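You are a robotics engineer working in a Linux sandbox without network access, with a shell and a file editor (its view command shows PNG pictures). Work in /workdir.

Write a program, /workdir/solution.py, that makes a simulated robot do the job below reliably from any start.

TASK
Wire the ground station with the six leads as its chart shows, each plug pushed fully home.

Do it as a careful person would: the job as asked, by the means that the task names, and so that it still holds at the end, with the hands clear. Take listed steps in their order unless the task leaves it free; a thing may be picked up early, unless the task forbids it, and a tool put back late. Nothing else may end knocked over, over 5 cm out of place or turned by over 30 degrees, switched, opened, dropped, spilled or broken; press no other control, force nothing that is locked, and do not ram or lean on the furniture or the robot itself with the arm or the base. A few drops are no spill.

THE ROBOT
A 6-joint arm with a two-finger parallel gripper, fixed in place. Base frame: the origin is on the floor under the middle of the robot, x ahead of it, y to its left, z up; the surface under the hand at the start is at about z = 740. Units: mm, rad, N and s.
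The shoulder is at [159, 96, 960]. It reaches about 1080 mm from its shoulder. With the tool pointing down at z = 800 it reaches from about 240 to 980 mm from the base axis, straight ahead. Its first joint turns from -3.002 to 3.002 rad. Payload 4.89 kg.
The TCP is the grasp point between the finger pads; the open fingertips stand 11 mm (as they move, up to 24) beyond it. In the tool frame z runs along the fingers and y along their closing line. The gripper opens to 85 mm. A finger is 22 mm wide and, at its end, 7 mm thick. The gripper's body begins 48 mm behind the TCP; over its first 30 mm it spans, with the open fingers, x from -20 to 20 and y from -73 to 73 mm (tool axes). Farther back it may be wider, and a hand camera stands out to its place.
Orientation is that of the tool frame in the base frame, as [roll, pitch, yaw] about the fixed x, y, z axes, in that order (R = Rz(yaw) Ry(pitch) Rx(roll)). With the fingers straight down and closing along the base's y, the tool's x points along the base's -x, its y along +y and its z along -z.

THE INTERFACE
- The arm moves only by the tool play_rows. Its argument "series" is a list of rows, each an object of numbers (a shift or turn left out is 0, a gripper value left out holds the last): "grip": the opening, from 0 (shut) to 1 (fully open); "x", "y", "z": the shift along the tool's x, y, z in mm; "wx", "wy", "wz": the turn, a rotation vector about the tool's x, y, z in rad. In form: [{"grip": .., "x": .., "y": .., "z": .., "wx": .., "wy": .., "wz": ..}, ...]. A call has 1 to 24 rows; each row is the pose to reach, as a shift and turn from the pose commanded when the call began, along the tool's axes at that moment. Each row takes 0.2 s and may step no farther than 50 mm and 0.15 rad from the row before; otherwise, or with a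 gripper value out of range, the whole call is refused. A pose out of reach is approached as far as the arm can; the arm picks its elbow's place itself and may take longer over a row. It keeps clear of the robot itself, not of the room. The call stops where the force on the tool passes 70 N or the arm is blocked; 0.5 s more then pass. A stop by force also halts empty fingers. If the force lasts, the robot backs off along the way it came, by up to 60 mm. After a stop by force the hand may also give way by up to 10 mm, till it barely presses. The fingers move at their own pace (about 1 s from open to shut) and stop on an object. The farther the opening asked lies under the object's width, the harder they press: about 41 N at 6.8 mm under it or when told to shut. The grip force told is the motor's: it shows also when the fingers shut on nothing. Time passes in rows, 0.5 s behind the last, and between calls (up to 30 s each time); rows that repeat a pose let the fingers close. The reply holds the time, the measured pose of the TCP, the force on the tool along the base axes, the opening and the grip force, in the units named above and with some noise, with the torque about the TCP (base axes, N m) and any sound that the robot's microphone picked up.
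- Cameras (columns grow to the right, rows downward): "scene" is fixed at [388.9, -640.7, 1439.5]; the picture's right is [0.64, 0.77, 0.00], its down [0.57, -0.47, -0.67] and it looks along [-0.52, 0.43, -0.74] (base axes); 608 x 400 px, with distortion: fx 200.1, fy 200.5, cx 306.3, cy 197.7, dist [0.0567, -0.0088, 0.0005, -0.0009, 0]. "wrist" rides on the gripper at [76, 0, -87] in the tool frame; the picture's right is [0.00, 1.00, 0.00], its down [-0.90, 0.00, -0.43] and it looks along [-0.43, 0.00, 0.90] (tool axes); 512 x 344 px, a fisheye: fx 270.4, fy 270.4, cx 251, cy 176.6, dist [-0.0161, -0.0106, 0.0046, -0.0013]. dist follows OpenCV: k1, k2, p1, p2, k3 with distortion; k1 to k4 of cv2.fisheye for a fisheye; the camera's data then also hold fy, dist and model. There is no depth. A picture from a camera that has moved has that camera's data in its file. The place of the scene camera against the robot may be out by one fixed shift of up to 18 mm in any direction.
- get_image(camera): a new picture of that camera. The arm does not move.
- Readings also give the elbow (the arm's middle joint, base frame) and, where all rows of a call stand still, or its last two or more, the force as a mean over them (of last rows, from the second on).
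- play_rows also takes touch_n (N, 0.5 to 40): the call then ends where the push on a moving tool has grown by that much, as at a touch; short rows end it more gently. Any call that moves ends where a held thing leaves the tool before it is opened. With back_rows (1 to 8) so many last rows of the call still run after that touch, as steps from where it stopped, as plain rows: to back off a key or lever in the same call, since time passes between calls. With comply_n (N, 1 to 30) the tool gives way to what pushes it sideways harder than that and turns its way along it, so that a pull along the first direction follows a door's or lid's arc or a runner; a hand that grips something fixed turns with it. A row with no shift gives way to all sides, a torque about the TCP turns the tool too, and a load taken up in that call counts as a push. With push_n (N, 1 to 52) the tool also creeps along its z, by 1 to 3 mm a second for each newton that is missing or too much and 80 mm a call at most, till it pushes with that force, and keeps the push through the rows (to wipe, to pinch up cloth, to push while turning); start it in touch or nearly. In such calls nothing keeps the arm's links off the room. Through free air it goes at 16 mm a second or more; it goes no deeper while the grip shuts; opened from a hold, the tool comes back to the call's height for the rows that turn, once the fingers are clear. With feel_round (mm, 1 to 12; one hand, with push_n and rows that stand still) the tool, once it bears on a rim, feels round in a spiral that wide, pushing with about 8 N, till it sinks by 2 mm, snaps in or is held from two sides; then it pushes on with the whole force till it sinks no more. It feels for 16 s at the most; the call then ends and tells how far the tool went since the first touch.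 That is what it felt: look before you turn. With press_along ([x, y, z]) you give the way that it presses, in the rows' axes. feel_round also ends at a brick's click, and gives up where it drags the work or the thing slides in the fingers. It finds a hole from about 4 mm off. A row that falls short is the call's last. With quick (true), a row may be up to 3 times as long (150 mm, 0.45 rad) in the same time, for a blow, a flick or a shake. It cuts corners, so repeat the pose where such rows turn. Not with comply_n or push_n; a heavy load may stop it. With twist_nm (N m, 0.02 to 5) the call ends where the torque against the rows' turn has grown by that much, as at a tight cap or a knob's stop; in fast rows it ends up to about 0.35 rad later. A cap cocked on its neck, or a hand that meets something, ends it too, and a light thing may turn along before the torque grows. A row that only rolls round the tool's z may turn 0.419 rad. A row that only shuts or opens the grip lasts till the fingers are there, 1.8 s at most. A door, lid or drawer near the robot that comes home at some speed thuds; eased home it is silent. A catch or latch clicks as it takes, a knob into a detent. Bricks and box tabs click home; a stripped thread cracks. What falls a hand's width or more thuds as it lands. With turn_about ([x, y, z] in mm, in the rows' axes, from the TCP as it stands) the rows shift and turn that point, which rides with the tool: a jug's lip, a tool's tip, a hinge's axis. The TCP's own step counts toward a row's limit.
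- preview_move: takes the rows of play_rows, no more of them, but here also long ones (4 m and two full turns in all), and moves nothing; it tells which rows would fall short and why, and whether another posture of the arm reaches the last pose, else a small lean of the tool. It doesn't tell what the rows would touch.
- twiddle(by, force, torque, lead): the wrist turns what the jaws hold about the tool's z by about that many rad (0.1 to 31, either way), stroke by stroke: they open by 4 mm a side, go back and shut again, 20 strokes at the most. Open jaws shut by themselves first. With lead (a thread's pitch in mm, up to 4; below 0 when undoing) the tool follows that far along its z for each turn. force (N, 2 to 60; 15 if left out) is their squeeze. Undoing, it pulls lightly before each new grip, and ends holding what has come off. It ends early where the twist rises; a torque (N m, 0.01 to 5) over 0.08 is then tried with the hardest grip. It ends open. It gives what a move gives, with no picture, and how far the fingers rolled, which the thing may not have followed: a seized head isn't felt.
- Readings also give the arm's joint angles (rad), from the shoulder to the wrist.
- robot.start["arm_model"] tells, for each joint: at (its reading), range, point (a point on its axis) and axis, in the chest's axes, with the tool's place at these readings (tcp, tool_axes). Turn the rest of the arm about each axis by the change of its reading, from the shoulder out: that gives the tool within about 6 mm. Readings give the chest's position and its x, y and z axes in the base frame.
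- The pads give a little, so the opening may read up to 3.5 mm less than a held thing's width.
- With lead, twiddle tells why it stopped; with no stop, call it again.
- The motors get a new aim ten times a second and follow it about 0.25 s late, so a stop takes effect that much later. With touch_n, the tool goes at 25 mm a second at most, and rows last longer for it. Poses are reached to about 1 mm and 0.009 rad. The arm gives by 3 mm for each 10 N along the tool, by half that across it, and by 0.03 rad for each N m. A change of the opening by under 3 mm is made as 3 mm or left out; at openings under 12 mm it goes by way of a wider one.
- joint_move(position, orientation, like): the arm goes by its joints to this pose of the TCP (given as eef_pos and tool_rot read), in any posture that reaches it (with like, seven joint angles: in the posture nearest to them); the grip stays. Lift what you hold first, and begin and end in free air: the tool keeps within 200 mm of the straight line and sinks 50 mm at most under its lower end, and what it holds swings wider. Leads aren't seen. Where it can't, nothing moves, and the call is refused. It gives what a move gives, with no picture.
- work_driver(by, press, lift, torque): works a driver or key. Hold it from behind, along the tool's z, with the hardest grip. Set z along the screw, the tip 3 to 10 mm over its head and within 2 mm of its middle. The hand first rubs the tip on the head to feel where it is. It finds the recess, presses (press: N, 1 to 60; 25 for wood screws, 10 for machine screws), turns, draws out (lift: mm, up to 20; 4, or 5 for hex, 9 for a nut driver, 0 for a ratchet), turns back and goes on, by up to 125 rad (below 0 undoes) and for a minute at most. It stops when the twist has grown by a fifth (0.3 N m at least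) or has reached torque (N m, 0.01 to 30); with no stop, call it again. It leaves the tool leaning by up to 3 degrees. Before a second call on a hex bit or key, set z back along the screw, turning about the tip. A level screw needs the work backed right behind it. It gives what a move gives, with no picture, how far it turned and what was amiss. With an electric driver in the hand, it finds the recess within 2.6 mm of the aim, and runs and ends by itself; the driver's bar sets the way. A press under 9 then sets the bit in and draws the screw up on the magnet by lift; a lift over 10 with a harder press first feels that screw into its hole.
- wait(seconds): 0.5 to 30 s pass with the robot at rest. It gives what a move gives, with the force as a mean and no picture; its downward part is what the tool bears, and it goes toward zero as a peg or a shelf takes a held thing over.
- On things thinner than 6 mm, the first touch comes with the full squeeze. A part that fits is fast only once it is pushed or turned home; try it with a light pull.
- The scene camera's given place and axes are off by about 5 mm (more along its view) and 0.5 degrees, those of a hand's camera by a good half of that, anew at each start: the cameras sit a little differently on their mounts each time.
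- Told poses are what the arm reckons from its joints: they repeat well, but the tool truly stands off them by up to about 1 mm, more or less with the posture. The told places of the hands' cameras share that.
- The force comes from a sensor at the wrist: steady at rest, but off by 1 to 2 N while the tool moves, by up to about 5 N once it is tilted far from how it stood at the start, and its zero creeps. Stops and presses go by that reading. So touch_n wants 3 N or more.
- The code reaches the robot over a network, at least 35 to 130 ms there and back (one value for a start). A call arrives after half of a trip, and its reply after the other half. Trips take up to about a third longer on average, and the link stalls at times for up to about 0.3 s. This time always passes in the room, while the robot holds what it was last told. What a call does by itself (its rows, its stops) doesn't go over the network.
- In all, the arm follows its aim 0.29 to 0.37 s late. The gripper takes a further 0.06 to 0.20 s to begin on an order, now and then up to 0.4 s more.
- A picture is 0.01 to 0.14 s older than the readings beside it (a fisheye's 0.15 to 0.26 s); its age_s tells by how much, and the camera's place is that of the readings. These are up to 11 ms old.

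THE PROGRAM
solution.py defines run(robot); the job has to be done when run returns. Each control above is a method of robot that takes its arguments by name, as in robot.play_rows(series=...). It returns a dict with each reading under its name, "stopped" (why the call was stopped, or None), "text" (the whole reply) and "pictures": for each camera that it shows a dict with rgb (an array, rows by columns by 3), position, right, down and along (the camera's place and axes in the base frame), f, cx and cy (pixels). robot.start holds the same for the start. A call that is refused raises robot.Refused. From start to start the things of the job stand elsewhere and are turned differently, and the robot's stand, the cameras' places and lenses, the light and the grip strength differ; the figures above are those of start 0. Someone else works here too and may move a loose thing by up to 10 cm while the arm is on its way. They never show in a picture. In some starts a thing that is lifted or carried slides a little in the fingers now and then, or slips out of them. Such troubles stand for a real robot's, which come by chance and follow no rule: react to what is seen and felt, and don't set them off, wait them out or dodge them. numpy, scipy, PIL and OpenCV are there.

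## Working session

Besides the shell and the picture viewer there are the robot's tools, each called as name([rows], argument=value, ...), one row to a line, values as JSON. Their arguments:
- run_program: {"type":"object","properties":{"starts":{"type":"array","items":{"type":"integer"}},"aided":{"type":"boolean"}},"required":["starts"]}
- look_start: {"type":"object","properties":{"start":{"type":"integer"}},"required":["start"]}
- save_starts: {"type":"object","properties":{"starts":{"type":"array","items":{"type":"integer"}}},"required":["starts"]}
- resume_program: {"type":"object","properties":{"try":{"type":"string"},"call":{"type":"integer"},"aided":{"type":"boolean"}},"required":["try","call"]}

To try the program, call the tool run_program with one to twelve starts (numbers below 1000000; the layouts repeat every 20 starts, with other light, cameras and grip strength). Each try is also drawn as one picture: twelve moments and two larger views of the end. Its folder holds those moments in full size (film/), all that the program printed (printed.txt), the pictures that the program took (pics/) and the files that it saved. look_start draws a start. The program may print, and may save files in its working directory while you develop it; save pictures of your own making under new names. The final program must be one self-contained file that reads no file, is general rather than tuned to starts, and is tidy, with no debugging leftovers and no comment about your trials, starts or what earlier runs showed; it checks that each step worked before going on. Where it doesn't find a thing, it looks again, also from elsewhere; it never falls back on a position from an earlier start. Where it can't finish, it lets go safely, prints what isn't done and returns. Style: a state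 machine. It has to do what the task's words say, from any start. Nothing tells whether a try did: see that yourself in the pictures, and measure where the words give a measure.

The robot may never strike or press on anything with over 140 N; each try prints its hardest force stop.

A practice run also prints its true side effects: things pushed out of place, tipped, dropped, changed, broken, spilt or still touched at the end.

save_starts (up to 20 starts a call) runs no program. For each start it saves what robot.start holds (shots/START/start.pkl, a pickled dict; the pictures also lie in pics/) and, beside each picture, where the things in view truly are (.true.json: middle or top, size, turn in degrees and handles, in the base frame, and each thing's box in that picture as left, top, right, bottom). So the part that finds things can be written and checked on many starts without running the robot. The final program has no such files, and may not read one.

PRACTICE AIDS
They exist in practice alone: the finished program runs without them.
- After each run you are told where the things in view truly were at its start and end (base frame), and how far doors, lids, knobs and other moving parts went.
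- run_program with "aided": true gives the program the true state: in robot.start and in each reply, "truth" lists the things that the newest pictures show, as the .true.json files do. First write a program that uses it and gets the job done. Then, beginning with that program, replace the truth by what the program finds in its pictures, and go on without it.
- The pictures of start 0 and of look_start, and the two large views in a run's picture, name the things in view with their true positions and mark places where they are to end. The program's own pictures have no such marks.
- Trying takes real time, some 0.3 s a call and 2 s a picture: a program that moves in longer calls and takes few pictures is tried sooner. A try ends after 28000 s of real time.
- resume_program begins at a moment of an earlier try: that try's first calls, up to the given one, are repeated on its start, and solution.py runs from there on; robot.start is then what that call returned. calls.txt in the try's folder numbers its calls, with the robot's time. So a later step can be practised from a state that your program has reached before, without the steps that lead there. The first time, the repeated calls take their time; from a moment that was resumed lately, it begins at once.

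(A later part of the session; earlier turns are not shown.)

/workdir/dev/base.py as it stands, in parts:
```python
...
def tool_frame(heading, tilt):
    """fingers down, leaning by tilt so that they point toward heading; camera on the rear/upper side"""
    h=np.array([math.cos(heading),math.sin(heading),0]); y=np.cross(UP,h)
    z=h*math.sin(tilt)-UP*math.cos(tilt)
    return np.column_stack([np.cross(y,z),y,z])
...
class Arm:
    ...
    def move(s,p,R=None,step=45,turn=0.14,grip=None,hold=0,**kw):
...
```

View /workdir/runs/003_start0/film.png

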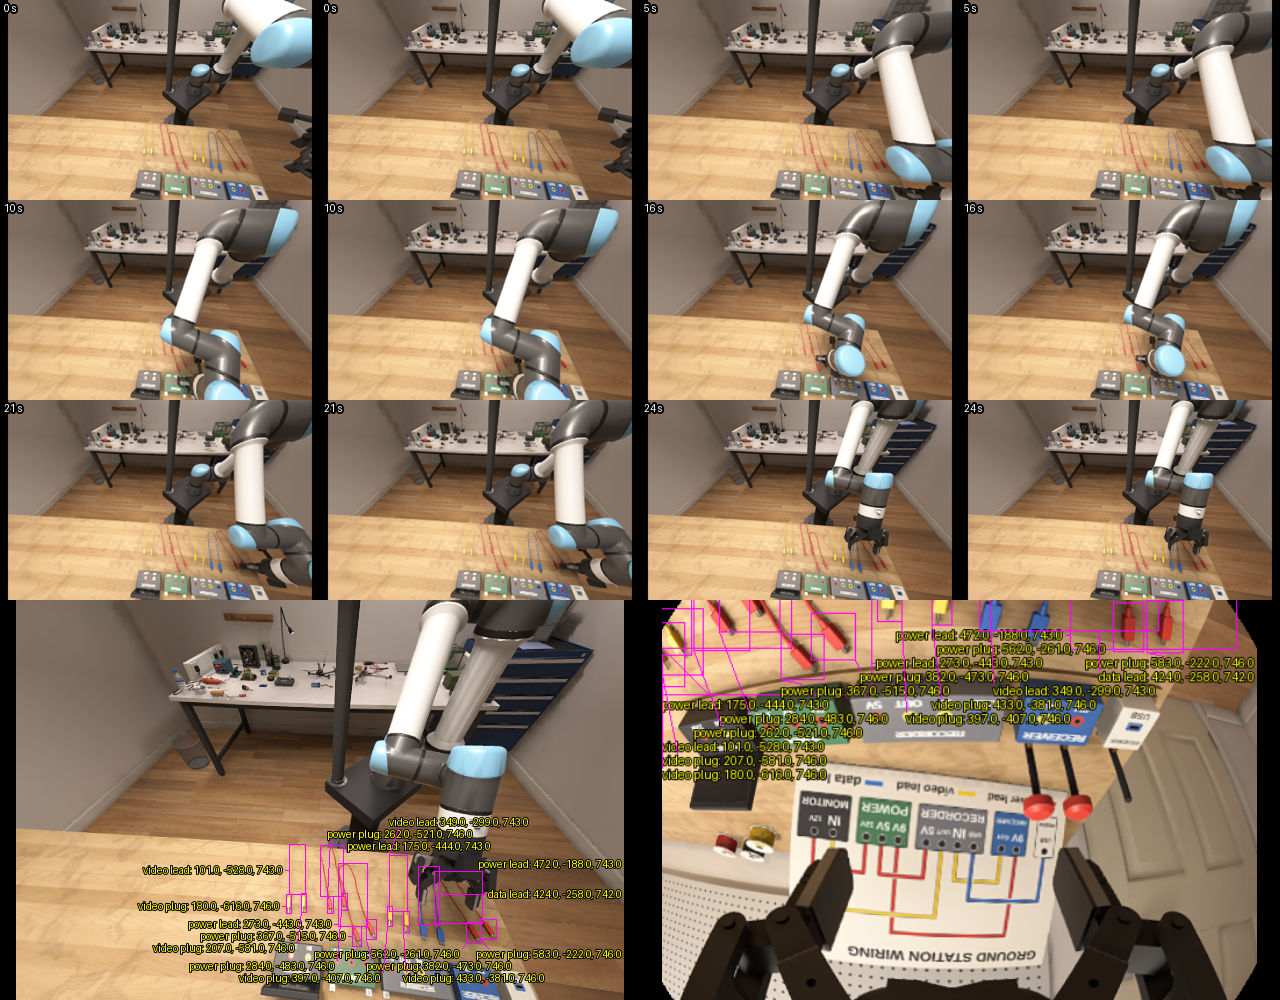

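```bash
cd /workdir; cat > dev/e2.py <<'E'
def run(robot):
    a=Arm(robot); out=[]
    def shot():
        r=robot.get_image(camera='wrist'); r['p']=a.p; r['R']=a.R; out.append(r)
    h=math.radians(-45)
    a.move([a.p[0],a.p[1],1150],hold=0)
    a.move([450,-450,1150],tool_frame(h,-0.35),hold=3); shot()
    a.move([430,-430,1030],tool_frame(h,0.5),hold=3); shot()
    pickle.dump(out,open('e2.pkl','wb'))
E
cat dev/base.py dev/e2.py > solution.py
```

```text
(no output)
```

run_program(starts=[0,1,2,3,4,5,6,7,8,9], aided=true)

```text
start 0: the program ran to its end; ended at 7 s after 5 calls; force stops 0; side effects: none; picture: runs/004_start0/film.png
truly, at the start (base frame, mm): power lead middle [472.0, -188.0, 743.0]; power plug middle [583.0, -222.0, 746.0], turned 62.0 degrees; power plug middle [562.0, -261.0, 746.0], turned 62.0 degrees; power lead middle [273.0, -443.0, 743.0]; power plug middle [382.0, -473.0, 746.0], turned 70.0 degrees; power plug middle [367.0, -515.0, 746.0], turned 70.0 degrees; power lead middle [175.0, -444.0, 743.0]; power plug middle [284.0, -483.0, 746.0], turned 59.0 degrees; power plug middle [262.0, -521.0, 746.0], turned 59.0 degrees; video lead middle [349.0, -299.0, 743.0]; video plug middle [433.0, -381.0, 746.0], turned 35.0 degrees; video plug middle [397.0, -407.0, 746.0], turned 35.0 degrees; video lead middle [101.0, -528.0, 743.0]; video plug middle [207.0, -581.0, 746.0], turned 53.0 degrees; video plug middle [180.0, -616.0, 746.0], turned 53.0 degrees; data lead middle [424.0, -258.0, 742.0]
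truly, at the end (base frame, mm): power lead middle [472.0, -188.0, 743.0]; power plug middle [583.0, -222.0, 746.0], turned 62.0 degrees; power plug middle [562.0, -261.0, 746.0], turned 62.0 degrees; power lead middle [273.0, -443.0, 743.0]; power plug middle [382.0, -473.0, 746.0], turned 70.0 degrees; power plug middle [367.0, -515.0, 746.0], turned 70.0 degrees; power lead middle [175.0, -444.0, 743.0]; power plug middle [284.0, -483.0, 746.0], turned 59.0 degrees; power plug middle [262.0, -521.0, 746.0], turned 59.0 degrees; video lead middle [349.0, -299.0, 743.0]; video plug middle [433.0, -381.0, 746.0], turned 35.0 degrees; video plug middle [397.0, -407.0, 746.0], turned 35.0 degrees; video lead middle [101.0, -528.0, 743.0]; video plug middle [207.0, -581.0, 746.0], turned 53.0 degrees; video plug middle [180.0, -616.0, 746.0], turned 53.0 degrees; data lead middle [424.0, -258.0, 742.0]

start 1: the program ran to its end; ended at 7 s after 5 calls; force stops 0; side effects: none; picture: runs/004_start1/film.png
truly, at the start (base frame, mm): power lead middle [559.0, -223.0, 743.0]; power plug middle [662.0, -277.0, 746.0], turned 51.0 degrees; power plug middle [634.0, -311.0, 746.0], turned 51.0 degrees; power lead middle [354.0, -399.0, 744.0]; power plug middle [421.0, -496.0, 746.0], turned 24.0 degrees; power plug middle [379.0, -510.0, 746.0], turned 26.0 degrees; power lead middle [226.0, -451.0, 743.0]; power plug middle [319.0, -520.0, 746.0], turned 42.0 degrees; power plug middle [287.0, -550.0, 746.0], turned 42.0 degrees; video lead middle [369.0, -353.0, 743.0]; video plug middle [485.0, -379.0, 746.0], turned 67.0 degrees; video plug middle [467.0, -419.0, 746.0], turned 67.0 degrees; video lead middle [208.0, -522.0, 743.0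]; video plug middle [287.0, -610.0, 746.0], turned 31.0 degrees; video plug middle [249.0, -633.0, 746.0], turned 31.0 degrees; data lead middle [458.0, -250.0, 742.0]
truly, at the end (base frame, mm): power lead middle [559.0, -223.0, 743.0]; power plug middle [662.0, -277.0, 746.0], turned 51.0 degrees; power plug middle [634.0, -311.0, 746.0], turned 51.0 degrees; power lead middle [354.0, -399.0, 744.0]; power plug middle [421.0, -496.0, 746.0], turned 24.0 degrees; power plug middle [379.0, -510.0, 746.0], turned 26.0 degrees; power lead middle [226.0, -451.0, 743.0]; power plug middle [319.0, -520.0, 746.0], turned 42.0 degrees; power plug middle [287.0, -550.0, 746.0], turned 42.0 degrees; video lead middle [369.0, -353.0, 743.0]; video plug middle [485.0, -379.0, 746.0], turned 67.0 degrees; video plug middle [467.0, -419.0, 746.0], turned 67.0 degrees; video lead middle [208.0, -522.0, 743.0]; video plug middle [287.0, -610.0, 746.0], turned 31.0 degrees; video plug middle [249.0, -633.0, 746.0], turned 31.0 degrees; data lead middle [458.0, -250.0, 742.0]

start 2: the program ran to its end; ended at 7 s after 5 calls; force stops 0; side effects: none; picture: runs/004_start2/film.png
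truly, at the start (base frame, mm): power lead middle [718.0, -121.0, 743.0]; power plug middle [801.0, -202.0, 746.0], turned 35.0 degrees; power plug middle [765.0, -227.0, 746.0], turned 35.0 degrees; power lead middle [493.0, -434.0, 743.0]; power plug middle [601.0, -477.0, 746.0], turned 58.0 degrees; power plug middle [577.0, -514.0, 746.0], turned 58.0 degrees; power lead middle [350.0, -452.0, 744.0]; power plug middle [465.0, -459.0, 746.0], turned 75.0 degrees; power plug middle [456.0, -494.0, 746.0], turned 79.0 degrees; video lead middle [527.0, -372.0, 743.0]; video plug middle [642.0, -398.0, 746.0], turned 67.0 degrees; video plug middle [625.0, -438.0, 746.0], turned 67.0 degrees; video lead middle [350.0, -502.0, 744.0]; video plug middle [414.0, -599.0, 746.0], turned 23.0 degrees; video plug middle [375.0, -619.0, 746.0], turned 23.0 degrees; data lead middle [632.0, -281.0, 742.0]
truly, at the end (base frame, mm): power lead middle [718.0, -121.0, 743.0]; power plug middle [801.0, -202.0, 746.0], turned 35.0 degrees; power plug middle [765.0, -227.0, 746.0], turned 35.0 degrees; power lead middle [493.0, -434.0, 743.0]; power plug middle [601.0, -477.0, 746.0], turned 58.0 degrees; power plug middle [577.0, -514.0, 746.0], turned 58.0 degrees; power lead middle [350.0, -452.0, 744.0]; power plug middle [465.0, -459.0, 746.0], turned 75.0 degrees; power plug middle [456.0, -494.0, 746.0], turned 79.0 degrees; video lead middle [527.0, -372.0, 743.0]; video plug middle [642.0, -398.0, 746.0], turned 67.0 degrees; video plug middle [625.0, -438.0, 746.0], turned 67.0 degrees; video lead middle [350.0, -502.0, 744.0]; video plug middle [414.0, -599.0, 746.0], turned 23.0 degrees; video plug middle [375.0, -619.0, 746.0], turned 23.0 degrees; data lead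 middle [632.0, -281.0, 742.0]

start 3: the program ran to its end; ended at 7 s after 5 calls; force stops 0; side effects: none; picture: runs/004_start3/film.png
truly, at the start (base frame, mm): power lead middle [542.0, -127.0, 743.0]; power plug middle [636.0, -195.0, 746.0], turned 43.0 degrees; power plug middle [604.0, -225.0, 746.0], turned 43.0 degrees; power lead middle [388.0, -398.0, 743.0]; power plug middle [467.0, -482.0, 746.0], turned 32.0 degrees; power plug middle [430.0, -506.0, 746.0], turned 32.0 degrees; power lead middle [248.0, -406.0, 742.0]; power plug middle [347.0, -467.0, 746.0], turned 47.0 degrees; power plug middle [317.0, -499.0, 746.0], turned 47.0 degrees; video lead middle [458.0, -321.0, 743.0]; video plug middle [549.0, -402.0, 746.0], turned 26.0 degrees; video plug middle [509.0, -421.0, 746.0], turned 26.0 degrees; video lead middle [229.0, -552.0, 743.0]; data lead middle [442.0, -238.0, 742.0]; data plug middle [549.0, -282.0, 744.0], turned 57.0 degrees; data plug middle [525.0, -319.0, 744.0], turned 57.0 degrees
truly, at the end (base frame, mm): power lead middle [542.0, -127.0, 743.0]; power plug middle [636.0, -195.0, 746.0], turned 43.0 degrees; power plug middle [604.0, -225.0, 746.0], turned 43.0 degrees; power lead middle [388.0, -398.0, 743.0]; power plug middle [467.0, -482.0, 746.0], turned 32.0 degrees; power plug middle [430.0, -506.0, 746.0], turned 32.0 degrees; power lead middle [248.0, -406.0, 742.0]; power plug middle [347.0, -467.0, 746.0], turned 47.0 degrees; power plug middle [317.0, -499.0, 746.0], turned 47.0 degrees; video lead middle [458.0, -321.0, 743.0]; video plug middle [549.0, -402.0, 746.0], turned 26.0 degrees; video plug middle [509.0, -421.0, 746.0], turned 26.0 degrees; video lead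 middle [229.0, -552.0, 743.0]; video plug middle [306.0, -641.0, 746.0], turned 30.0 degrees; video plug middle [268.0, -663.0, 746.0], turned 30.0 degrees; data lead middle [442.0, -238.0, 742.0]

start 4: the program ran to its end; ended at 7 s after 5 calls; force stops 0; side effects: none; picture: runs/004_start4/film.png
truly, at the start (base frame, mm): power lead middle [477.0, -188.0, 743.0]; power plug middle [582.0, -237.0, 746.0], turned 54.0 degrees; power plug middle [556.0, -273.0, 746.0], turned 54.0 degrees; power lead middle [265.0, -341.0, 743.0]; power plug middle [360.0, -407.0, 746.0], turned 45.0 degrees; power plug middle [329.0, -438.0, 746.0], turned 45.0 degrees; power lead middle [257.0, -412.0, 743.0]; power plug middle [332.0, -504.0, 746.0], turned 14.0 degrees; power plug middle [289.0, -515.0, 746.0], turned 14.0 degrees; video lead middle [315.0, -394.0, 744.0]; video plug middle [415.0, -455.0, 746.0], turned 46.0 degrees; video plug middle [384.0, -486.0, 746.0], turned 46.0 degrees; video lead middle [131.0, -464.0, 743.0]; video plug middle [190.0, -567.0, 746.0], turned 19.0 degrees; video plug middle [148.0, -581.0, 746.0], turned 19.0 degrees; data lead middle [377.0, -327.0, 742.0]
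truly, at the end (base frame, mm): power lead middle [477.0, -188.0, 743.0]; power plug middle [582.0, -237.0, 746.0], turned 54.0 degrees; power plug middle [556.0, -273.0, 746.0], turned 54.0 degrees; power lead middle [265.0, -341.0, 743.0]; power plug middle [360.0, -407.0, 746.0], turned 45.0 degrees; power plug middle [329.0, -438.0, 746.0], turned 45.0 degrees; power lead middle [257.0, -412.0, 743.0]; power plug middle [332.0, -504.0, 746.0], turned 14.0 degrees; power plug middle [289.0, -515.0, 746.0], turned 14.0 degrees; video lead middle [315.0, -394.0, 744.0]; video plug middle [415.0, -455.0, 746.0], turned 46.0 degrees; video plug middle [384.0, -486.0, 746.0], turned 46.0 degrees; video lead middle [131.0, -464.0, 743.0]; video plug middle [190.0, -567.0, 746.0], turned 19.0 degrees; video plug middle [148.0, -581.0, 746.0], turned 19.0 degrees; data lead middle [377.0, -327.0, 742.0]

start 5: the program ran to its end; ended at 7 s after 5 calls; force stops 0; side effects: none; picture: runs/004_start5/film.png
truly, at the start (base frame, mm): power lead middle [692.0, -103.0, 738.0]; power plug middle [733.0, -212.0, 746.0], turned 10.0 degrees; power plug middle [689.0, -219.0, 746.0], turned 10.0 degrees; power lead middle [461.0, -381.0, 743.0]; power plug middle [554.0, -451.0, 746.0], turned 42.0 degrees; power plug middle [521.0, -480.0, 746.0], turned 42.0 degrees; power lead middle [383.0, -395.0, 743.0]; power plug middle [458.0, -483.0, 746.0], turned 30.0 degrees; power plug middle [420.0, -504.0, 746.0], turned 30.0 degrees; video lead middle [517.0, -260.0, 744.0]; video plug middle [598.0, -350.0, 746.0], turned 33.0 degrees; video plug middle [557.0, -370.0, 746.0], turned 31.0 degrees; video lead middle [227.0, -514.0, 743.0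]; video plug middle [328.0, -574.0, 746.0], turned 49.0 degrees; video plug middle [299.0, -607.0, 746.0], turned 49.0 degrees; data lead middle [558.0, -265.0, 744.0]
truly, at the end (base frame, mm): power lead middle [692.0, -103.0, 738.0]; power plug middle [733.0, -212.0, 746.0], turned 10.0 degrees; power plug middle [689.0, -219.0, 746.0], turned 10.0 degrees; power lead middle [461.0, -381.0, 743.0]; power plug middle [554.0, -451.0, 746.0], turned 42.0 degrees; power plug middle [521.0, -480.0, 746.0], turned 42.0 degrees; power lead middle [383.0, -395.0, 743.0]; power plug middle [458.0, -483.0, 746.0], turned 30.0 degrees; power plug middle [420.0, -504.0, 746.0], turned 30.0 degrees; video lead middle [517.0, -260.0, 744.0]; video plug middle [598.0, -350.0, 746.0], turned 33.0 degrees; video plug middle [557.0, -370.0, 746.0], turned 31.0 degrees; video lead middle [227.0, -514.0, 743.0]; video plug middle [328.0, -574.0, 746.0], turned 49.0 degrees; video plug middle [299.0, -607.0, 746.0], turned 49.0 degrees; data lead middle [558.0, -265.0, 744.0]

start 6: the program ran to its end; ended at 7 s after 5 calls; force stops 0; side effects: none; picture: runs/004_start6/film.png
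truly, at the start (base frame, mm): power lead middle [630.0, -160.0, 743.0]; power plug middle [730.0, -218.0, 746.0], turned 49.0 degrees; power plug middle [702.0, -251.0, 746.0], turned 49.0 degrees; power lead middle [412.0, -429.0, 743.0]; power plug middle [527.0, -446.0, 746.0], turned 71.0 degrees; power plug middle [513.0, -488.0, 746.0], turned 70.0 degrees; power lead middle [388.0, -448.0, 745.0]; power plug middle [474.0, -525.0, 746.0], turned 40.0 degrees; power plug middle [439.0, -552.0, 746.0], turned 38.0 degrees; video lead middle [505.0, -278.0, 744.0]; video plug middle [597.0, -353.0, 746.0], turned 41.0 degrees; video plug middle [563.0, -380.0, 746.0], turned 39.0 degrees; video lead middle [274.0, -476.0, 743.0]; video plug middle [364.0, -553.0, 746.0], turned 39.0 degrees; video plug middle [330.0, -580.0, 746.0], turned 39.0 degrees; data lead middle [519.0, -216.0, 743.0]
truly, at the end (base frame, mm): power lead middle [630.0, -160.0, 743.0]; power plug middle [730.0, -218.0, 746.0], turned 49.0 degrees; power plug middle [702.0, -251.0, 746.0], turned 49.0 degrees; power lead middle [412.0, -429.0, 743.0]; power plug middle [527.0, -446.0, 746.0], turned 71.0 degrees; power plug middle [513.0, -488.0, 746.0], turned 70.0 degrees; power lead middle [388.0, -448.0, 745.0]; power plug middle [474.0, -525.0, 746.0], turned 40.0 degrees; power plug middle [439.0, -552.0, 746.0], turned 38.0 degrees; video lead middle [505.0, -278.0, 744.0]; video plug middle [597.0, -353.0, 746.0], turned 41.0 degrees; video plug middle [563.0, -380.0, 746.0], turned 39.0 degrees; video lead middle [274.0, -476.0, 743.0]; video plug middle [364.0, -553.0, 746.0], turned 39.0 degrees; video plug middle [330.0, -580.0, 746.0], turned 39.0 degrees; data lead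 middle [519.0, -216.0, 743.0]

start 7: the program ran to its end; ended at 7 s after 5 calls; force stops 0; side effects: none; picture: runs/004_start7/film.png
truly, at the start (base frame, mm): power lead middle [546.0, -300.0, 743.0]; power plug middle [656.0, -339.0, 746.0], turned 59.0 degrees; power plug middle [633.0, -377.0, 746.0], turned 59.0 degrees; power lead middle [389.0, -468.0, 743.0]; power plug middle [451.0, -566.0, 746.0], turned 21.0 degrees; power plug middle [410.0, -581.0, 746.0], turned 22.0 degrees; power lead middle [242.0, -518.0, 743.0]; power plug middle [329.0, -594.0, 746.0], turned 38.0 degrees; power plug middle [295.0, -621.0, 746.0], turned 38.0 degrees; video lead middle [386.0, -398.0, 744.0]; video plug middle [481.0, -454.0, 746.0], turned 39.0 degrees; video plug middle [458.0, -502.0, 746.0], turned 45.0 degrees; video lead middle [119.0, -586.0, 742.0]; video plug middle [215.0, -654.0, 746.0], turned 44.0 degrees; video plug middle [183.0, -685.0, 746.0], turned 44.0 degrees; data lead middle [461.0, -370.0, 742.0]
truly, at the end (base frame, mm): power lead middle [546.0, -300.0, 743.0]; power plug middle [656.0, -339.0, 746.0], turned 59.0 degrees; power plug middle [633.0, -377.0, 746.0], turned 59.0 degrees; power lead middle [389.0, -468.0, 743.0]; power plug middle [451.0, -566.0, 746.0], turned 21.0 degrees; power plug middle [410.0, -581.0, 746.0], turned 22.0 degrees; power lead middle [242.0, -518.0, 743.0]; power plug middle [329.0, -594.0, 746.0], turned 38.0 degrees; power plug middle [295.0, -621.0, 746.0], turned 38.0 degrees; video lead middle [386.0, -398.0, 744.0]; video plug middle [481.0, -454.0, 746.0], turned 39.0 degrees; video plug middle [458.0, -502.0, 746.0], turned 45.0 degrees; video lead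 middle [119.0, -586.0, 742.0]; video plug middle [215.0, -654.0, 746.0], turned 44.0 degrees; video plug middle [183.0, -685.0, 746.0], turned 44.0 degrees; data lead middle [461.0, -370.0, 742.0]

start 8: the program ran to its end; ended at 7 s after 5 calls; force stops 0; side effects: none; picture: runs/004_start8/film.png
truly, at the start (base frame, mm): power lead middle [513.0, -232.0, 743.0]; power plug middle [602.0, -307.0, 746.0], turned 39.0 degrees; power plug middle [567.0, -334.0, 746.0], turned 39.0 degrees; power lead middle [275.0, -435.0, 743.0]; power plug middle [367.0, -506.0, 746.0], turned 41.0 degrees; power plug middle [333.0, -535.0, 746.0], turned 41.0 degrees; power lead middle [197.0, -533.0, 743.0]; power plug middle [305.0, -576.0, 746.0], turned 57.0 degrees; power plug middle [281.0, -613.0, 746.0], turned 57.0 degrees; video lead middle [379.0, -399.0, 743.0]; video plug middle [481.0, -459.0, 746.0], turned 49.0 degrees; video plug middle [452.0, -492.0, 746.0], turned 49.0 degrees; video lead middle [140.0, -565.0, 744.0]; video plug middle [204.0, -665.0, 746.0], turned 21.0 degrees; video plug middle [163.0, -681.0, 746.0], turned 21.0 degrees; data lead middle [370.0, -319.0, 742.0]
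truly, at the end (base frame, mm): power lead middle [513.0, -232.0, 743.0]; power plug middle [602.0, -307.0, 746.0], turned 39.0 degrees; power plug middle [567.0, -334.0, 746.0], turned 39.0 degrees; power lead middle [275.0, -435.0, 743.0]; power plug middle [367.0, -506.0, 746.0], turned 41.0 degrees; power plug middle [333.0, -535.0, 746.0], turned 41.0 degrees; power lead middle [197.0, -533.0, 743.0]; power plug middle [305.0, -576.0, 746.0], turned 57.0 degrees; power plug middle [281.0, -613.0, 746.0], turned 57.0 degrees; video lead middle [379.0, -399.0, 743.0]; video plug middle [481.0, -459.0, 746.0], turned 49.0 degrees; video plug middle [452.0, -492.0, 746.0], turned 49.0 degrees; video lead middle [140.0, -565.0, 744.0]; video plug middle [204.0, -665.0, 746.0], turned 21.0 degrees; video plug middle [163.0, -681.0, 746.0], turned 21.0 degrees; data lead middle [370.0, -319.0, 742.0]

start 9: the program ran to its end; ended at 7 s after 5 calls; force stops 0; side effects: none; picture: runs/004_start9/film.png
truly, at the start (base frame, mm): power lead middle [604.0, -92.0, 743.0]; power plug middle [716.0, -122.0, 746.0], turned 64.0 degrees; power plug middle [697.0, -161.0, 746.0], turned 64.0 degrees; power lead middle [379.0, -269.0, 743.0]; power plug middle [485.0, -316.0, 746.0], turned 55.0 degrees; power plug middle [460.0, -352.0, 746.0], turned 55.0 degrees; power lead middle [292.0, -322.0, 743.0]; power plug middle [385.0, -392.0, 746.0], turned 42.0 degrees; power plug middle [353.0, -421.0, 746.0], turned 42.0 degrees; video lead middle [440.0, -195.0, 743.0]; video plug middle [553.0, -231.0, 746.0], turned 62.0 degrees; video plug middle [532.0, -269.0, 746.0], turned 62.0 degrees; video lead middle [302.0, -411.0, 743.0];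 video plug middle [384.0, -499.0, 746.0], turned 23.0 degrees; video plug middle [343.0, -516.0, 746.0], turned 23.0 degrees; data lead middle [505.0, -140.0, 742.0]
truly, at the end (base frame, mm): power lead middle [604.0, -92.0, 743.0]; power plug middle [716.0, -122.0, 746.0], turned 64.0 degrees; power plug middle [697.0, -161.0, 746.0], turned 64.0 degrees; power lead middle [379.0, -269.0, 743.0]; power plug middle [485.0, -316.0, 746.0], turned 55.0 degrees; power plug middle [460.0, -352.0, 746.0], turned 55.0 degrees; power lead middle [292.0, -322.0, 743.0]; power plug middle [385.0, -392.0, 746.0], turned 42.0 degrees; power plug middle [353.0, -421.0, 746.0], turned 42.0 degrees; video lead middle [440.0, -195.0, 743.0]; video plug middle [553.0, -231.0, 746.0], turned 62.0 degrees; video plug middle [532.0, -269.0, 746.0], turned 62.0 degrees; video lead middle [302.0, -411.0, 743.0]; video plug middle [384.0, -499.0, 746.0], turned 23.0 degrees; video plug middle [343.0, -516.0, 746.0], turned 23.0 degrees; data lead middle [505.0, -140.0, 742.0]
```

run_program(starts=[10,11,12,13,14,15,16,17,18,19], aided=true)

```text
start 10: the program ran to its end; ended at 7 s after 5 calls; force stops 0; side effects: none; picture: runs/005_start10/film.png
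truly, at the start (base frame, mm): power lead middle [641.0, -134.0, 743.0]; power plug middle [719.0, -220.0, 746.0], turned 31.0 degrees; power plug middle [682.0, -243.0, 746.0], turned 31.0 degrees; power lead middle [350.0, -352.0, 744.0]; power plug middle [457.0, -398.0, 746.0], turned 57.0 degrees; power plug middle [432.0, -434.0, 746.0], turned 53.0 degrees; power lead middle [319.0, -359.0, 743.0]; power plug middle [387.0, -452.0, 746.0], turned 25.0 degrees; power plug middle [346.0, -473.0, 746.0], turned 24.0 degrees; video lead middle [471.0, -267.0, 743.0]; video plug middle [552.0, -353.0, 746.0], turned 32.0 degrees; video plug middle [515.0, -377.0, 746.0], turned 32.0 degrees; video lead middle [239.0, -536.0, 743.0]; video plug middle [330.0, -611.0, 746.0], turned 40.0 degrees; video plug middle [297.0, -639.0, 746.0], turned 40.0 degrees; data lead middle [525.0, -150.0, 742.0]
truly, at the end (base frame, mm): power lead middle [641.0, -134.0, 743.0]; power plug middle [719.0, -220.0, 746.0], turned 31.0 degrees; power plug middle [682.0, -243.0, 746.0], turned 31.0 degrees; power lead middle [350.0, -352.0, 744.0]; power plug middle [457.0, -398.0, 746.0], turned 57.0 degrees; power plug middle [432.0, -434.0, 746.0], turned 53.0 degrees; power lead middle [319.0, -359.0, 743.0]; power plug middle [387.0, -452.0, 746.0], turned 25.0 degrees; power plug middle [346.0, -473.0, 746.0], turned 24.0 degrees; video lead middle [471.0, -267.0, 743.0]; video plug middle [552.0, -353.0, 746.0], turned 32.0 degrees; video plug middle [515.0, -377.0, 746.0], turned 32.0 degrees; video lead middle [239.0, -536.0, 743.0]; video plug middle [330.0, -611.0, 746.0], turned 40.0 degrees; video plug middle [297.0, -639.0, 746.0], turned 40.0 degrees; data lead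 middle [525.0, -150.0, 742.0]

start 11: the program ran to its end; ended at 7 s after 5 calls; force stops 0; side effects: none; picture: runs/005_start11/film.png
truly, at the start (base frame, mm): power lead middle [623.0, -151.0, 743.0]; power plug middle [730.0, -197.0, 746.0], turned 59.0 degrees; power plug middle [704.0, -232.0, 746.0], turned 54.0 degrees; power lead middle [362.0, -367.0, 743.0]; power plug middle [471.0, -405.0, 746.0], turned 63.0 degrees; power plug middle [454.0, -434.0, 746.0], turned 62.0 degrees; power lead middle [349.0, -341.0, 745.0]; power plug middle [391.0, -448.0, 746.0], turned 6.0 degrees; power plug middle [349.0, -458.0, 746.0], turned 13.0 degrees; video lead middle [445.0, -336.0, 744.0]; video plug middle [565.0, -348.0, 746.0], turned 76.0 degrees; video plug middle [549.0, -386.0, 746.0], turned 73.0 degrees; video lead middle [184.0, -489.0, 743.0]; video plug middle [301.0, -499.0, 746.0], turned 74.0 degrees; video plug middle [289.0, -542.0, 746.0], turned 74.0 degrees; data lead middle [550.0, -192.0, 742.0]
truly, at the end (base frame, mm): power lead middle [623.0, -151.0, 743.0]; power plug middle [730.0, -197.0, 746.0], turned 59.0 degrees; power plug middle [704.0, -232.0, 746.0], turned 54.0 degrees; power lead middle [362.0, -367.0, 743.0]; power plug middle [471.0, -405.0, 746.0], turned 63.0 degrees; power plug middle [454.0, -434.0, 746.0], turned 62.0 degrees; power lead middle [349.0, -341.0, 745.0]; power plug middle [391.0, -448.0, 746.0], turned 6.0 degrees; power plug middle [349.0, -458.0, 746.0], turned 13.0 degrees; video lead middle [445.0, -336.0, 744.0]; video plug middle [565.0, -348.0, 746.0], turned 76.0 degrees; video plug middle [549.0, -386.0, 746.0], turned 73.0 degrees; video lead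 middle [184.0, -489.0, 743.0]; video plug middle [301.0, -499.0, 746.0], turned 74.0 degrees; video plug middle [289.0, -542.0, 746.0], turned 74.0 degrees; data lead middle [550.0, -192.0, 742.0]

start 12: the program ran to its end; ended at 7 s after 5 calls; force stops 0; side effects: none; picture: runs/005_start12/film.png
truly, at the start (base frame, mm): power lead middle [544.0, -136.0, 743.0]; power plug middle [650.0, -185.0, 746.0], turned 54.0 degrees; power plug middle [624.0, -221.0, 746.0], turned 54.0 degrees; power lead middle [280.0, -361.0, 743.0]; power plug middle [394.0, -377.0, 746.0], turned 71.0 degrees; power plug middle [380.0, -419.0, 746.0], turned 71.0 degrees; power lead middle [245.0, -432.0, 743.0]; power plug middle [357.0, -464.0, 746.0], turned 63.0 degrees; power plug middle [336.0, -503.0, 746.0], turned 63.0 degrees; video lead middle [407.0, -235.0, 745.0]; video plug middle [473.0, -333.0, 746.0], turned 23.0 degrees; video plug middle [432.0, -350.0, 746.0], turned 25.0 degrees; video lead middle [175.0, -511.0, 743.0]; video plug middle [284.0, -557.0, 746.0], turned 56.0 degrees; video plug middle [259.0, -594.0, 746.0], turned 56.0 degrees; data lead middle [454.0, -260.0, 743.0]
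truly, at the end (base frame, mm): power lead middle [544.0, -136.0, 743.0]; power plug middle [650.0, -185.0, 746.0], turned 54.0 degrees; power plug middle [624.0, -221.0, 746.0], turned 54.0 degrees; power lead middle [280.0, -361.0, 743.0]; power plug middle [394.0, -377.0, 746.0], turned 71.0 degrees; power plug middle [380.0, -419.0, 746.0], turned 71.0 degrees; power lead middle [245.0, -432.0, 743.0]; power plug middle [357.0, -464.0, 746.0], turned 63.0 degrees; power plug middle [336.0, -503.0, 746.0], turned 63.0 degrees; video lead middle [407.0, -235.0, 745.0]; video plug middle [473.0, -333.0, 746.0], turned 23.0 degrees; video plug middle [432.0, -350.0, 746.0], turned 25.0 degrees; video lead middle [175.0, -511.0, 743.0]; video plug middle [284.0, -557.0, 746.0], turned 56.0 degrees; video plug middle [259.0, -594.0, 746.0], turned 56.0 degrees; data lead middle [454.0, -260.0, 743.0]

start 13: the program ran to its end; ended at 8 s after 5 calls; force stops 0; side effects: none; picture: runs/005_start13/film.png
truly, at the start (base frame, mm): power lead middle [572.0, -222.0, 743.0]; power plug middle [688.0, -222.0, 746.0], turned 79.0 degrees; power plug middle [680.0, -265.0, 746.0], turned 79.0 degrees; power lead middle [477.0, -397.0, 743.0]; power plug middle [576.0, -457.0, 746.0], turned 48.0 degrees; power plug middle [546.0, -490.0, 746.0], turned 48.0 degrees; power lead middle [395.0, -477.0, 743.0]; power plug middle [490.0, -542.0, 746.0], turned 45.0 degrees; power plug middle [459.0, -573.0, 746.0], turned 45.0 degrees; video lead middle [544.0, -343.0, 743.0]; video plug middle [646.0, -402.0, 746.0], turned 49.0 degrees; video plug middle [617.0, -435.0, 746.0], turned 49.0 degrees; video lead middle [298.0, -509.0, 743.0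]; video plug middle [392.0, -580.0, 746.0], turned 42.0 degrees; video plug middle [359.0, -610.0, 746.0], turned 42.0 degrees; data lead middle [496.0, -270.0, 742.0]
truly, at the end (base frame, mm): power lead middle [572.0, -222.0, 743.0]; power plug middle [688.0, -222.0, 746.0], turned 79.0 degrees; power plug middle [680.0, -265.0, 746.0], turned 79.0 degrees; power lead middle [477.0, -397.0, 743.0]; power plug middle [576.0, -457.0, 746.0], turned 48.0 degrees; power plug middle [546.0, -490.0, 746.0], turned 48.0 degrees; power lead middle [395.0, -477.0, 743.0]; power plug middle [490.0, -542.0, 746.0], turned 45.0 degrees; power plug middle [459.0, -573.0, 746.0], turned 45.0 degrees; video lead middle [544.0, -343.0, 743.0]; video plug middle [646.0, -402.0, 746.0], turned 49.0 degrees; video plug middle [617.0, -435.0, 746.0], turned 49.0 degrees; video lead middle [298.0, -509.0, 743.0]; video plug middle [392.0, -580.0, 746.0], turned 42.0 degrees; video plug middle [359.0, -610.0, 746.0], turned 42.0 degrees; data lead middle [496.0, -270.0, 742.0]

start 14: the program ran to its end; ended at 7 s after 5 calls; force stops 0; side effects: none; picture: runs/005_start14/film.png
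truly, at the start (base frame, mm): power lead middle [444.0, -124.0, 743.0]; power plug middle [551.0, -169.0, 746.0], turned 56.0 degrees; power plug middle [526.0, -206.0, 746.0], turned 56.0 degrees; power lead middle [274.0, -334.0, 745.0]; power plug middle [341.0, -421.0, 746.0], turned 21.0 degrees; power plug middle [306.0, -450.0, 746.0], turned 26.0 degrees; power lead middle [180.0, -413.0, 743.0]; power plug middle [268.0, -489.0, 746.0], turned 38.0 degrees; power plug middle [233.0, -516.0, 746.0], turned 38.0 degrees; video lead middle [290.0, -300.0, 743.0]; video plug middle [407.0, -319.0, 746.0], turned 69.0 degrees; video plug middle [392.0, -360.0, 746.0], turned 70.0 degrees; video lead middle [117.0, -480.0, 743.0]; video plug middle [171.0, -585.0, 746.0], turned 16.0 degrees; video plug middle [129.0, -598.0, 746.0], turned 16.0 degrees; data lead middle [389.0, -190.0, 742.0]
truly, at the end (base frame, mm): power lead middle [444.0, -124.0, 743.0]; power plug middle [551.0, -169.0, 746.0], turned 56.0 degrees; power plug middle [526.0, -206.0, 746.0], turned 56.0 degrees; power lead middle [274.0, -334.0, 745.0]; power plug middle [341.0, -421.0, 746.0], turned 21.0 degrees; power plug middle [306.0, -450.0, 746.0], turned 26.0 degrees; power lead middle [180.0, -413.0, 743.0]; power plug middle [268.0, -489.0, 746.0], turned 38.0 degrees; power plug middle [233.0, -516.0, 746.0], turned 38.0 degrees; video lead middle [290.0, -300.0, 743.0]; video plug middle [407.0, -319.0, 746.0], turned 69.0 degrees; video plug middle [392.0, -360.0, 746.0], turned 70.0 degrees; video lead middle [117.0, -480.0, 743.0]; video plug middle [171.0, -585.0, 746.0], turned 16.0 degrees; video plug middle [129.0, -598.0, 746.0], turned 16.0 degrees; data lead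 middle [389.0, -190.0, 742.0]

start 15: the program ran to its end; ended at 8 s after 5 calls; force stops 0; side effects: none; picture: runs/005_start15/film.png
truly, at the start (base frame, mm): power lead middle [450.0, -179.0, 742.0]; power plug middle [538.0, -255.0, 746.0], turned 38.0 degrees; power plug middle [503.0, -282.0, 746.0], turned 38.0 degrees; power lead middle [253.0, -401.0, 742.0]; power plug middle [360.0, -448.0, 746.0], turned 55.0 degrees; power plug middle [334.0, -484.0, 746.0], turned 55.0 degrees; power lead middle [255.0, -505.0, 743.0]; power plug middle [352.0, -569.0, 746.0], turned 46.0 degrees; power plug middle [322.0, -600.0, 746.0], turned 46.0 degrees; video lead middle [364.0, -403.0, 743.0]; video plug middle [474.0, -447.0, 746.0], turned 57.0 degrees; video plug middle [450.0, -484.0, 746.0], turned 57.0 degrees; video lead middle [161.0, -522.0, 743.0]; video plug middle [228.0, -620.0, 746.0], turned 24.0 degrees; video plug middle [188.0, -638.0, 746.0], turned 24.0 degrees; data lead middle [434.0, -297.0, 742.0]
truly, at the end (base frame, mm): power lead middle [450.0, -179.0, 742.0]; power plug middle [538.0, -255.0, 746.0], turned 38.0 degrees; power plug middle [503.0, -282.0, 746.0], turned 38.0 degrees; power lead middle [253.0, -401.0, 742.0]; power plug middle [360.0, -448.0, 746.0], turned 55.0 degrees; power plug middle [334.0, -484.0, 746.0], turned 55.0 degrees; power lead middle [255.0, -505.0, 743.0]; power plug middle [352.0, -569.0, 746.0], turned 46.0 degrees; power plug middle [322.0, -600.0, 746.0], turned 46.0 degrees; video lead middle [364.0, -403.0, 743.0]; video plug middle [474.0, -447.0, 746.0], turned 57.0 degrees; video plug middle [450.0, -484.0, 746.0], turned 57.0 degrees; video lead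 middle [161.0, -522.0, 743.0]; video plug middle [228.0, -620.0, 746.0], turned 24.0 degrees; video plug middle [188.0, -638.0, 746.0], turned 24.0 degrees; data lead middle [434.0, -297.0, 742.0]

start 16: the program ran to its end; ended at 7 s after 5 calls; force stops 0; side effects: none; picture: runs/005_start16/film.png
truly, at the start (base frame, mm): power lead middle [559.0, -60.0, 742.0]; power plug middle [639.0, -144.0, 746.0], turned 32.0 degrees; power plug middle [601.0, -168.0, 746.0], turned 32.0 degrees; power lead middle [412.0, -375.0, 743.0]; power plug middle [512.0, -435.0, 746.0], turned 48.0 degrees; power plug middle [482.0, -468.0, 746.0], turned 48.0 degrees; power lead middle [259.0, -434.0, 743.0]; power plug middle [374.0, -446.0, 746.0], turned 73.0 degrees; power plug middle [361.0, -488.0, 746.0], turned 73.0 degrees; video lead middle [501.0, -269.0, 743.0]; video plug middle [590.0, -347.0, 746.0], turned 38.0 degrees; video plug middle [555.0, -375.0, 746.0], turned 38.0 degrees; video lead middle [258.0, -524.0, 743.0]; video plug middle [349.0, -600.0, 746.0], turned 40.0 degrees; video plug middle [315.0, -628.0, 746.0], turned 40.0 degrees; data lead middle [526.0, -192.0, 742.0]
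truly, at the end (base frame, mm): power lead middle [559.0, -60.0, 742.0]; power plug middle [639.0, -144.0, 746.0], turned 32.0 degrees; power plug middle [601.0, -168.0, 746.0], turned 32.0 degrees; power lead middle [412.0, -375.0, 743.0]; power plug middle [512.0, -435.0, 746.0], turned 48.0 degrees; power plug middle [482.0, -468.0, 746.0], turned 48.0 degrees; power lead middle [259.0, -434.0, 743.0]; power plug middle [374.0, -446.0, 746.0], turned 73.0 degrees; power plug middle [361.0, -488.0, 746.0], turned 73.0 degrees; video lead middle [501.0, -269.0, 743.0]; video plug middle [590.0, -347.0, 746.0], turned 38.0 degrees; video plug middle [555.0, -375.0, 746.0], turned 38.0 degrees; video lead middle [258.0, -524.0, 743.0]; video plug middle [349.0, -600.0, 746.0], turned 40.0 degrees; video plug middle [315.0, -628.0, 746.0], turned 40.0 degrees; data lead middle [526.0, -192.0, 742.0]

start 17: the program ran to its end; ended at 7 s after 5 calls; force stops 0; side effects: none; picture: runs/005_start17/film.png
truly, at the start (base frame, mm): power lead middle [539.0, -219.0, 742.0]; power plug middle [622.0, -299.0, 746.0], turned 35.0 degrees; power plug middle [586.0, -324.0, 746.0], turned 35.0 degrees; power lead middle [369.0, -482.0, 743.0]; power plug middle [465.0, -546.0, 746.0], turned 45.0 degrees; power plug middle [435.0, -578.0, 746.0], turned 45.0 degrees; power lead middle [262.0, -575.0, 743.0]; power plug middle [372.0, -613.0, 746.0], turned 60.0 degrees; power plug middle [349.0, -651.0, 746.0], turned 60.0 degrees; video lead middle [496.0, -371.0, 743.0]; video plug middle [545.0, -482.0, 746.0], turned 14.0 degrees; video plug middle [500.0, -485.0, 746.0], turned 16.0 degrees; video lead middle [270.0, -638.0, 743.0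]; video plug middle [339.0, -734.0, 746.0], turned 25.0 degrees; video plug middle [299.0, -753.0, 746.0], turned 25.0 degrees; data lead middle [534.0, -350.0, 743.0]
truly, at the end (base frame, mm): power lead middle [539.0, -219.0, 742.0]; power plug middle [622.0, -299.0, 746.0], turned 35.0 degrees; power plug middle [586.0, -324.0, 746.0], turned 35.0 degrees; power lead middle [369.0, -482.0, 743.0]; power plug middle [465.0, -546.0, 746.0], turned 45.0 degrees; power plug middle [435.0, -578.0, 746.0], turned 45.0 degrees; power lead middle [262.0, -575.0, 743.0]; power plug middle [372.0, -613.0, 746.0], turned 60.0 degrees; power plug middle [349.0, -651.0, 746.0], turned 60.0 degrees; video lead middle [496.0, -371.0, 743.0]; video plug middle [545.0, -482.0, 746.0], turned 14.0 degrees; video plug middle [500.0, -485.0, 746.0], turned 16.0 degrees; video lead middle [270.0, -638.0, 743.0]; video plug middle [339.0, -734.0, 746.0], turned 25.0 degrees; video plug middle [299.0, -753.0, 746.0], turned 25.0 degrees; data lead middle [534.0, -350.0, 743.0]

start 18: the program ran to its end; ended at 7 s after 5 calls; force stops 0; side effects: none; picture: runs/005_start18/film.png
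truly, at the start (base frame, mm): power lead middle [476.0, -165.0, 743.0]; power plug middle [592.0, -172.0, 746.0], turned 75.0 degrees; power plug middle [581.0, -214.0, 746.0], turned 75.0 degrees; power lead middle [309.0, -367.0, 743.0]; power plug middle [410.0, -414.0, 746.0], turned 63.0 degrees; power plug middle [390.0, -454.0, 746.0], turned 63.0 degrees; power lead middle [202.0, -389.0, 743.0]; power plug middle [316.0, -413.0, 746.0], turned 68.0 degrees; power plug middle [299.0, -453.0, 746.0], turned 66.0 degrees; video lead middle [378.0, -322.0, 743.0]; video plug middle [486.0, -370.0, 746.0], turned 55.0 degrees; video plug middle [461.0, -406.0, 746.0], turned 55.0 degrees; video lead middle [150.0, -383.0, 744.0]; video plug middle [217.0, -480.0, 746.0], turned 28.0 degrees; video plug middle [177.0, -499.0, 746.0], turned 24.0 degrees; data lead middle [408.0, -261.0, 742.0]
truly, at the end (base frame, mm): power lead middle [476.0, -165.0, 743.0]; power plug middle [592.0, -172.0, 746.0], turned 75.0 degrees; power plug middle [581.0, -214.0, 746.0], turned 75.0 degrees; power lead middle [309.0, -367.0, 743.0]; power plug middle [410.0, -414.0, 746.0], turned 63.0 degrees; power plug middle [390.0, -454.0, 746.0], turned 63.0 degrees; power lead middle [202.0, -389.0, 743.0]; power plug middle [316.0, -413.0, 746.0], turned 68.0 degrees; power plug middle [299.0, -453.0, 746.0], turned 66.0 degrees; video lead middle [378.0, -322.0, 743.0]; video plug middle [486.0, -370.0, 746.0], turned 55.0 degrees; video plug middle [461.0, -406.0, 746.0], turned 55.0 degrees; video lead middle [150.0, -383.0, 744.0]; video plug middle [217.0, -480.0, 746.0], turned 28.0 degrees; video plug middle [177.0, -499.0, 746.0], turned 24.0 degrees; data lead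 middle [408.0, -261.0, 742.0]

start 19: the program ran to its end; ended at 7 s after 5 calls; force stops 0; side effects: none; picture: runs/005_start19/film.png
truly, at the start (base frame, mm): power lead middle [644.0, -102.0, 742.0]; power plug middle [684.0, -210.0, 746.0], turned 9.0 degrees; power plug middle [641.0, -217.0, 746.0], turned 9.0 degrees; power lead middle [393.0, -372.0, 743.0]; power plug middle [502.0, -410.0, 746.0], turned 60.0 degrees; power plug middle [480.0, -448.0, 746.0], turned 60.0 degrees; power lead middle [358.0, -444.0, 743.0]; power plug middle [449.0, -515.0, 746.0], turned 41.0 degrees; power plug middle [416.0, -544.0, 746.0], turned 41.0 degrees; video lead middle [564.0, -278.0, 746.0]; video plug middle [600.0, -389.0, 746.0], turned 7.0 degrees; video plug middle [556.0, -395.0, 746.0], turned 7.0 degrees; video lead middle [332.0, -527.0, 743.0]; video plug middle [403.0, -621.0, 746.0], turned 26.0 degrees; video plug middle [363.0, -641.0, 746.0], turned 26.0 degrees; data lead middle [476.0, -260.0, 742.0]
truly, at the end (base frame, mm): power lead middle [644.0, -102.0, 742.0]; power plug middle [684.0, -210.0, 746.0], turned 9.0 degrees; power plug middle [641.0, -217.0, 746.0], turned 9.0 degrees; power lead middle [393.0, -372.0, 743.0]; power plug middle [502.0, -410.0, 746.0], turned 60.0 degrees; power plug middle [480.0, -448.0, 746.0], turned 60.0 degrees; power lead middle [358.0, -444.0, 743.0]; power plug middle [449.0, -515.0, 746.0], turned 41.0 degrees; power plug middle [416.0, -544.0, 746.0], turned 41.0 degrees; video lead middle [564.0, -278.0, 746.0]; video plug middle [600.0, -389.0, 746.0], turned 7.0 degrees; video plug middle [556.0, -395.0, 746.0], turned 7.0 degrees; video lead middle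 [332.0, -527.0, 743.0]; video plug middle [403.0, -621.0, 746.0], turned 26.0 degrees; video plug middle [363.0, -641.0, 746.0], turned 26.0 degrees; data lead middle [476.0, -260.0, 742.0]
```

```bash
cd /workdir; cat > dev/t3.py <<'E'
import sys,glob; sys.path.insert(0,'dev')
from base import *
A=[];B=[]
for s in range(20):
    o=pickle.load(open(glob.glob(f'runs/00[45]_start{s}/e2.pkl')[0],'rb'))
    A.append(o[0]['pictures']['wrist']['rgb'][20:270,60:460]); B.append(o[1]['pictures']['wrist']['rgb'][344:40:-1,420:100:-1])
def mont(L,c): return np.vstack([np.hstack(L[i:i+c]) for i in range(0,len(L),c)])[...,::-1]
cv2.imwrite('view/a.png',mont(A,4)); cv2.imwrite('view/b.png',mont(B,5))
E
python3 dev/t3.py
```

```text
(no output)
```

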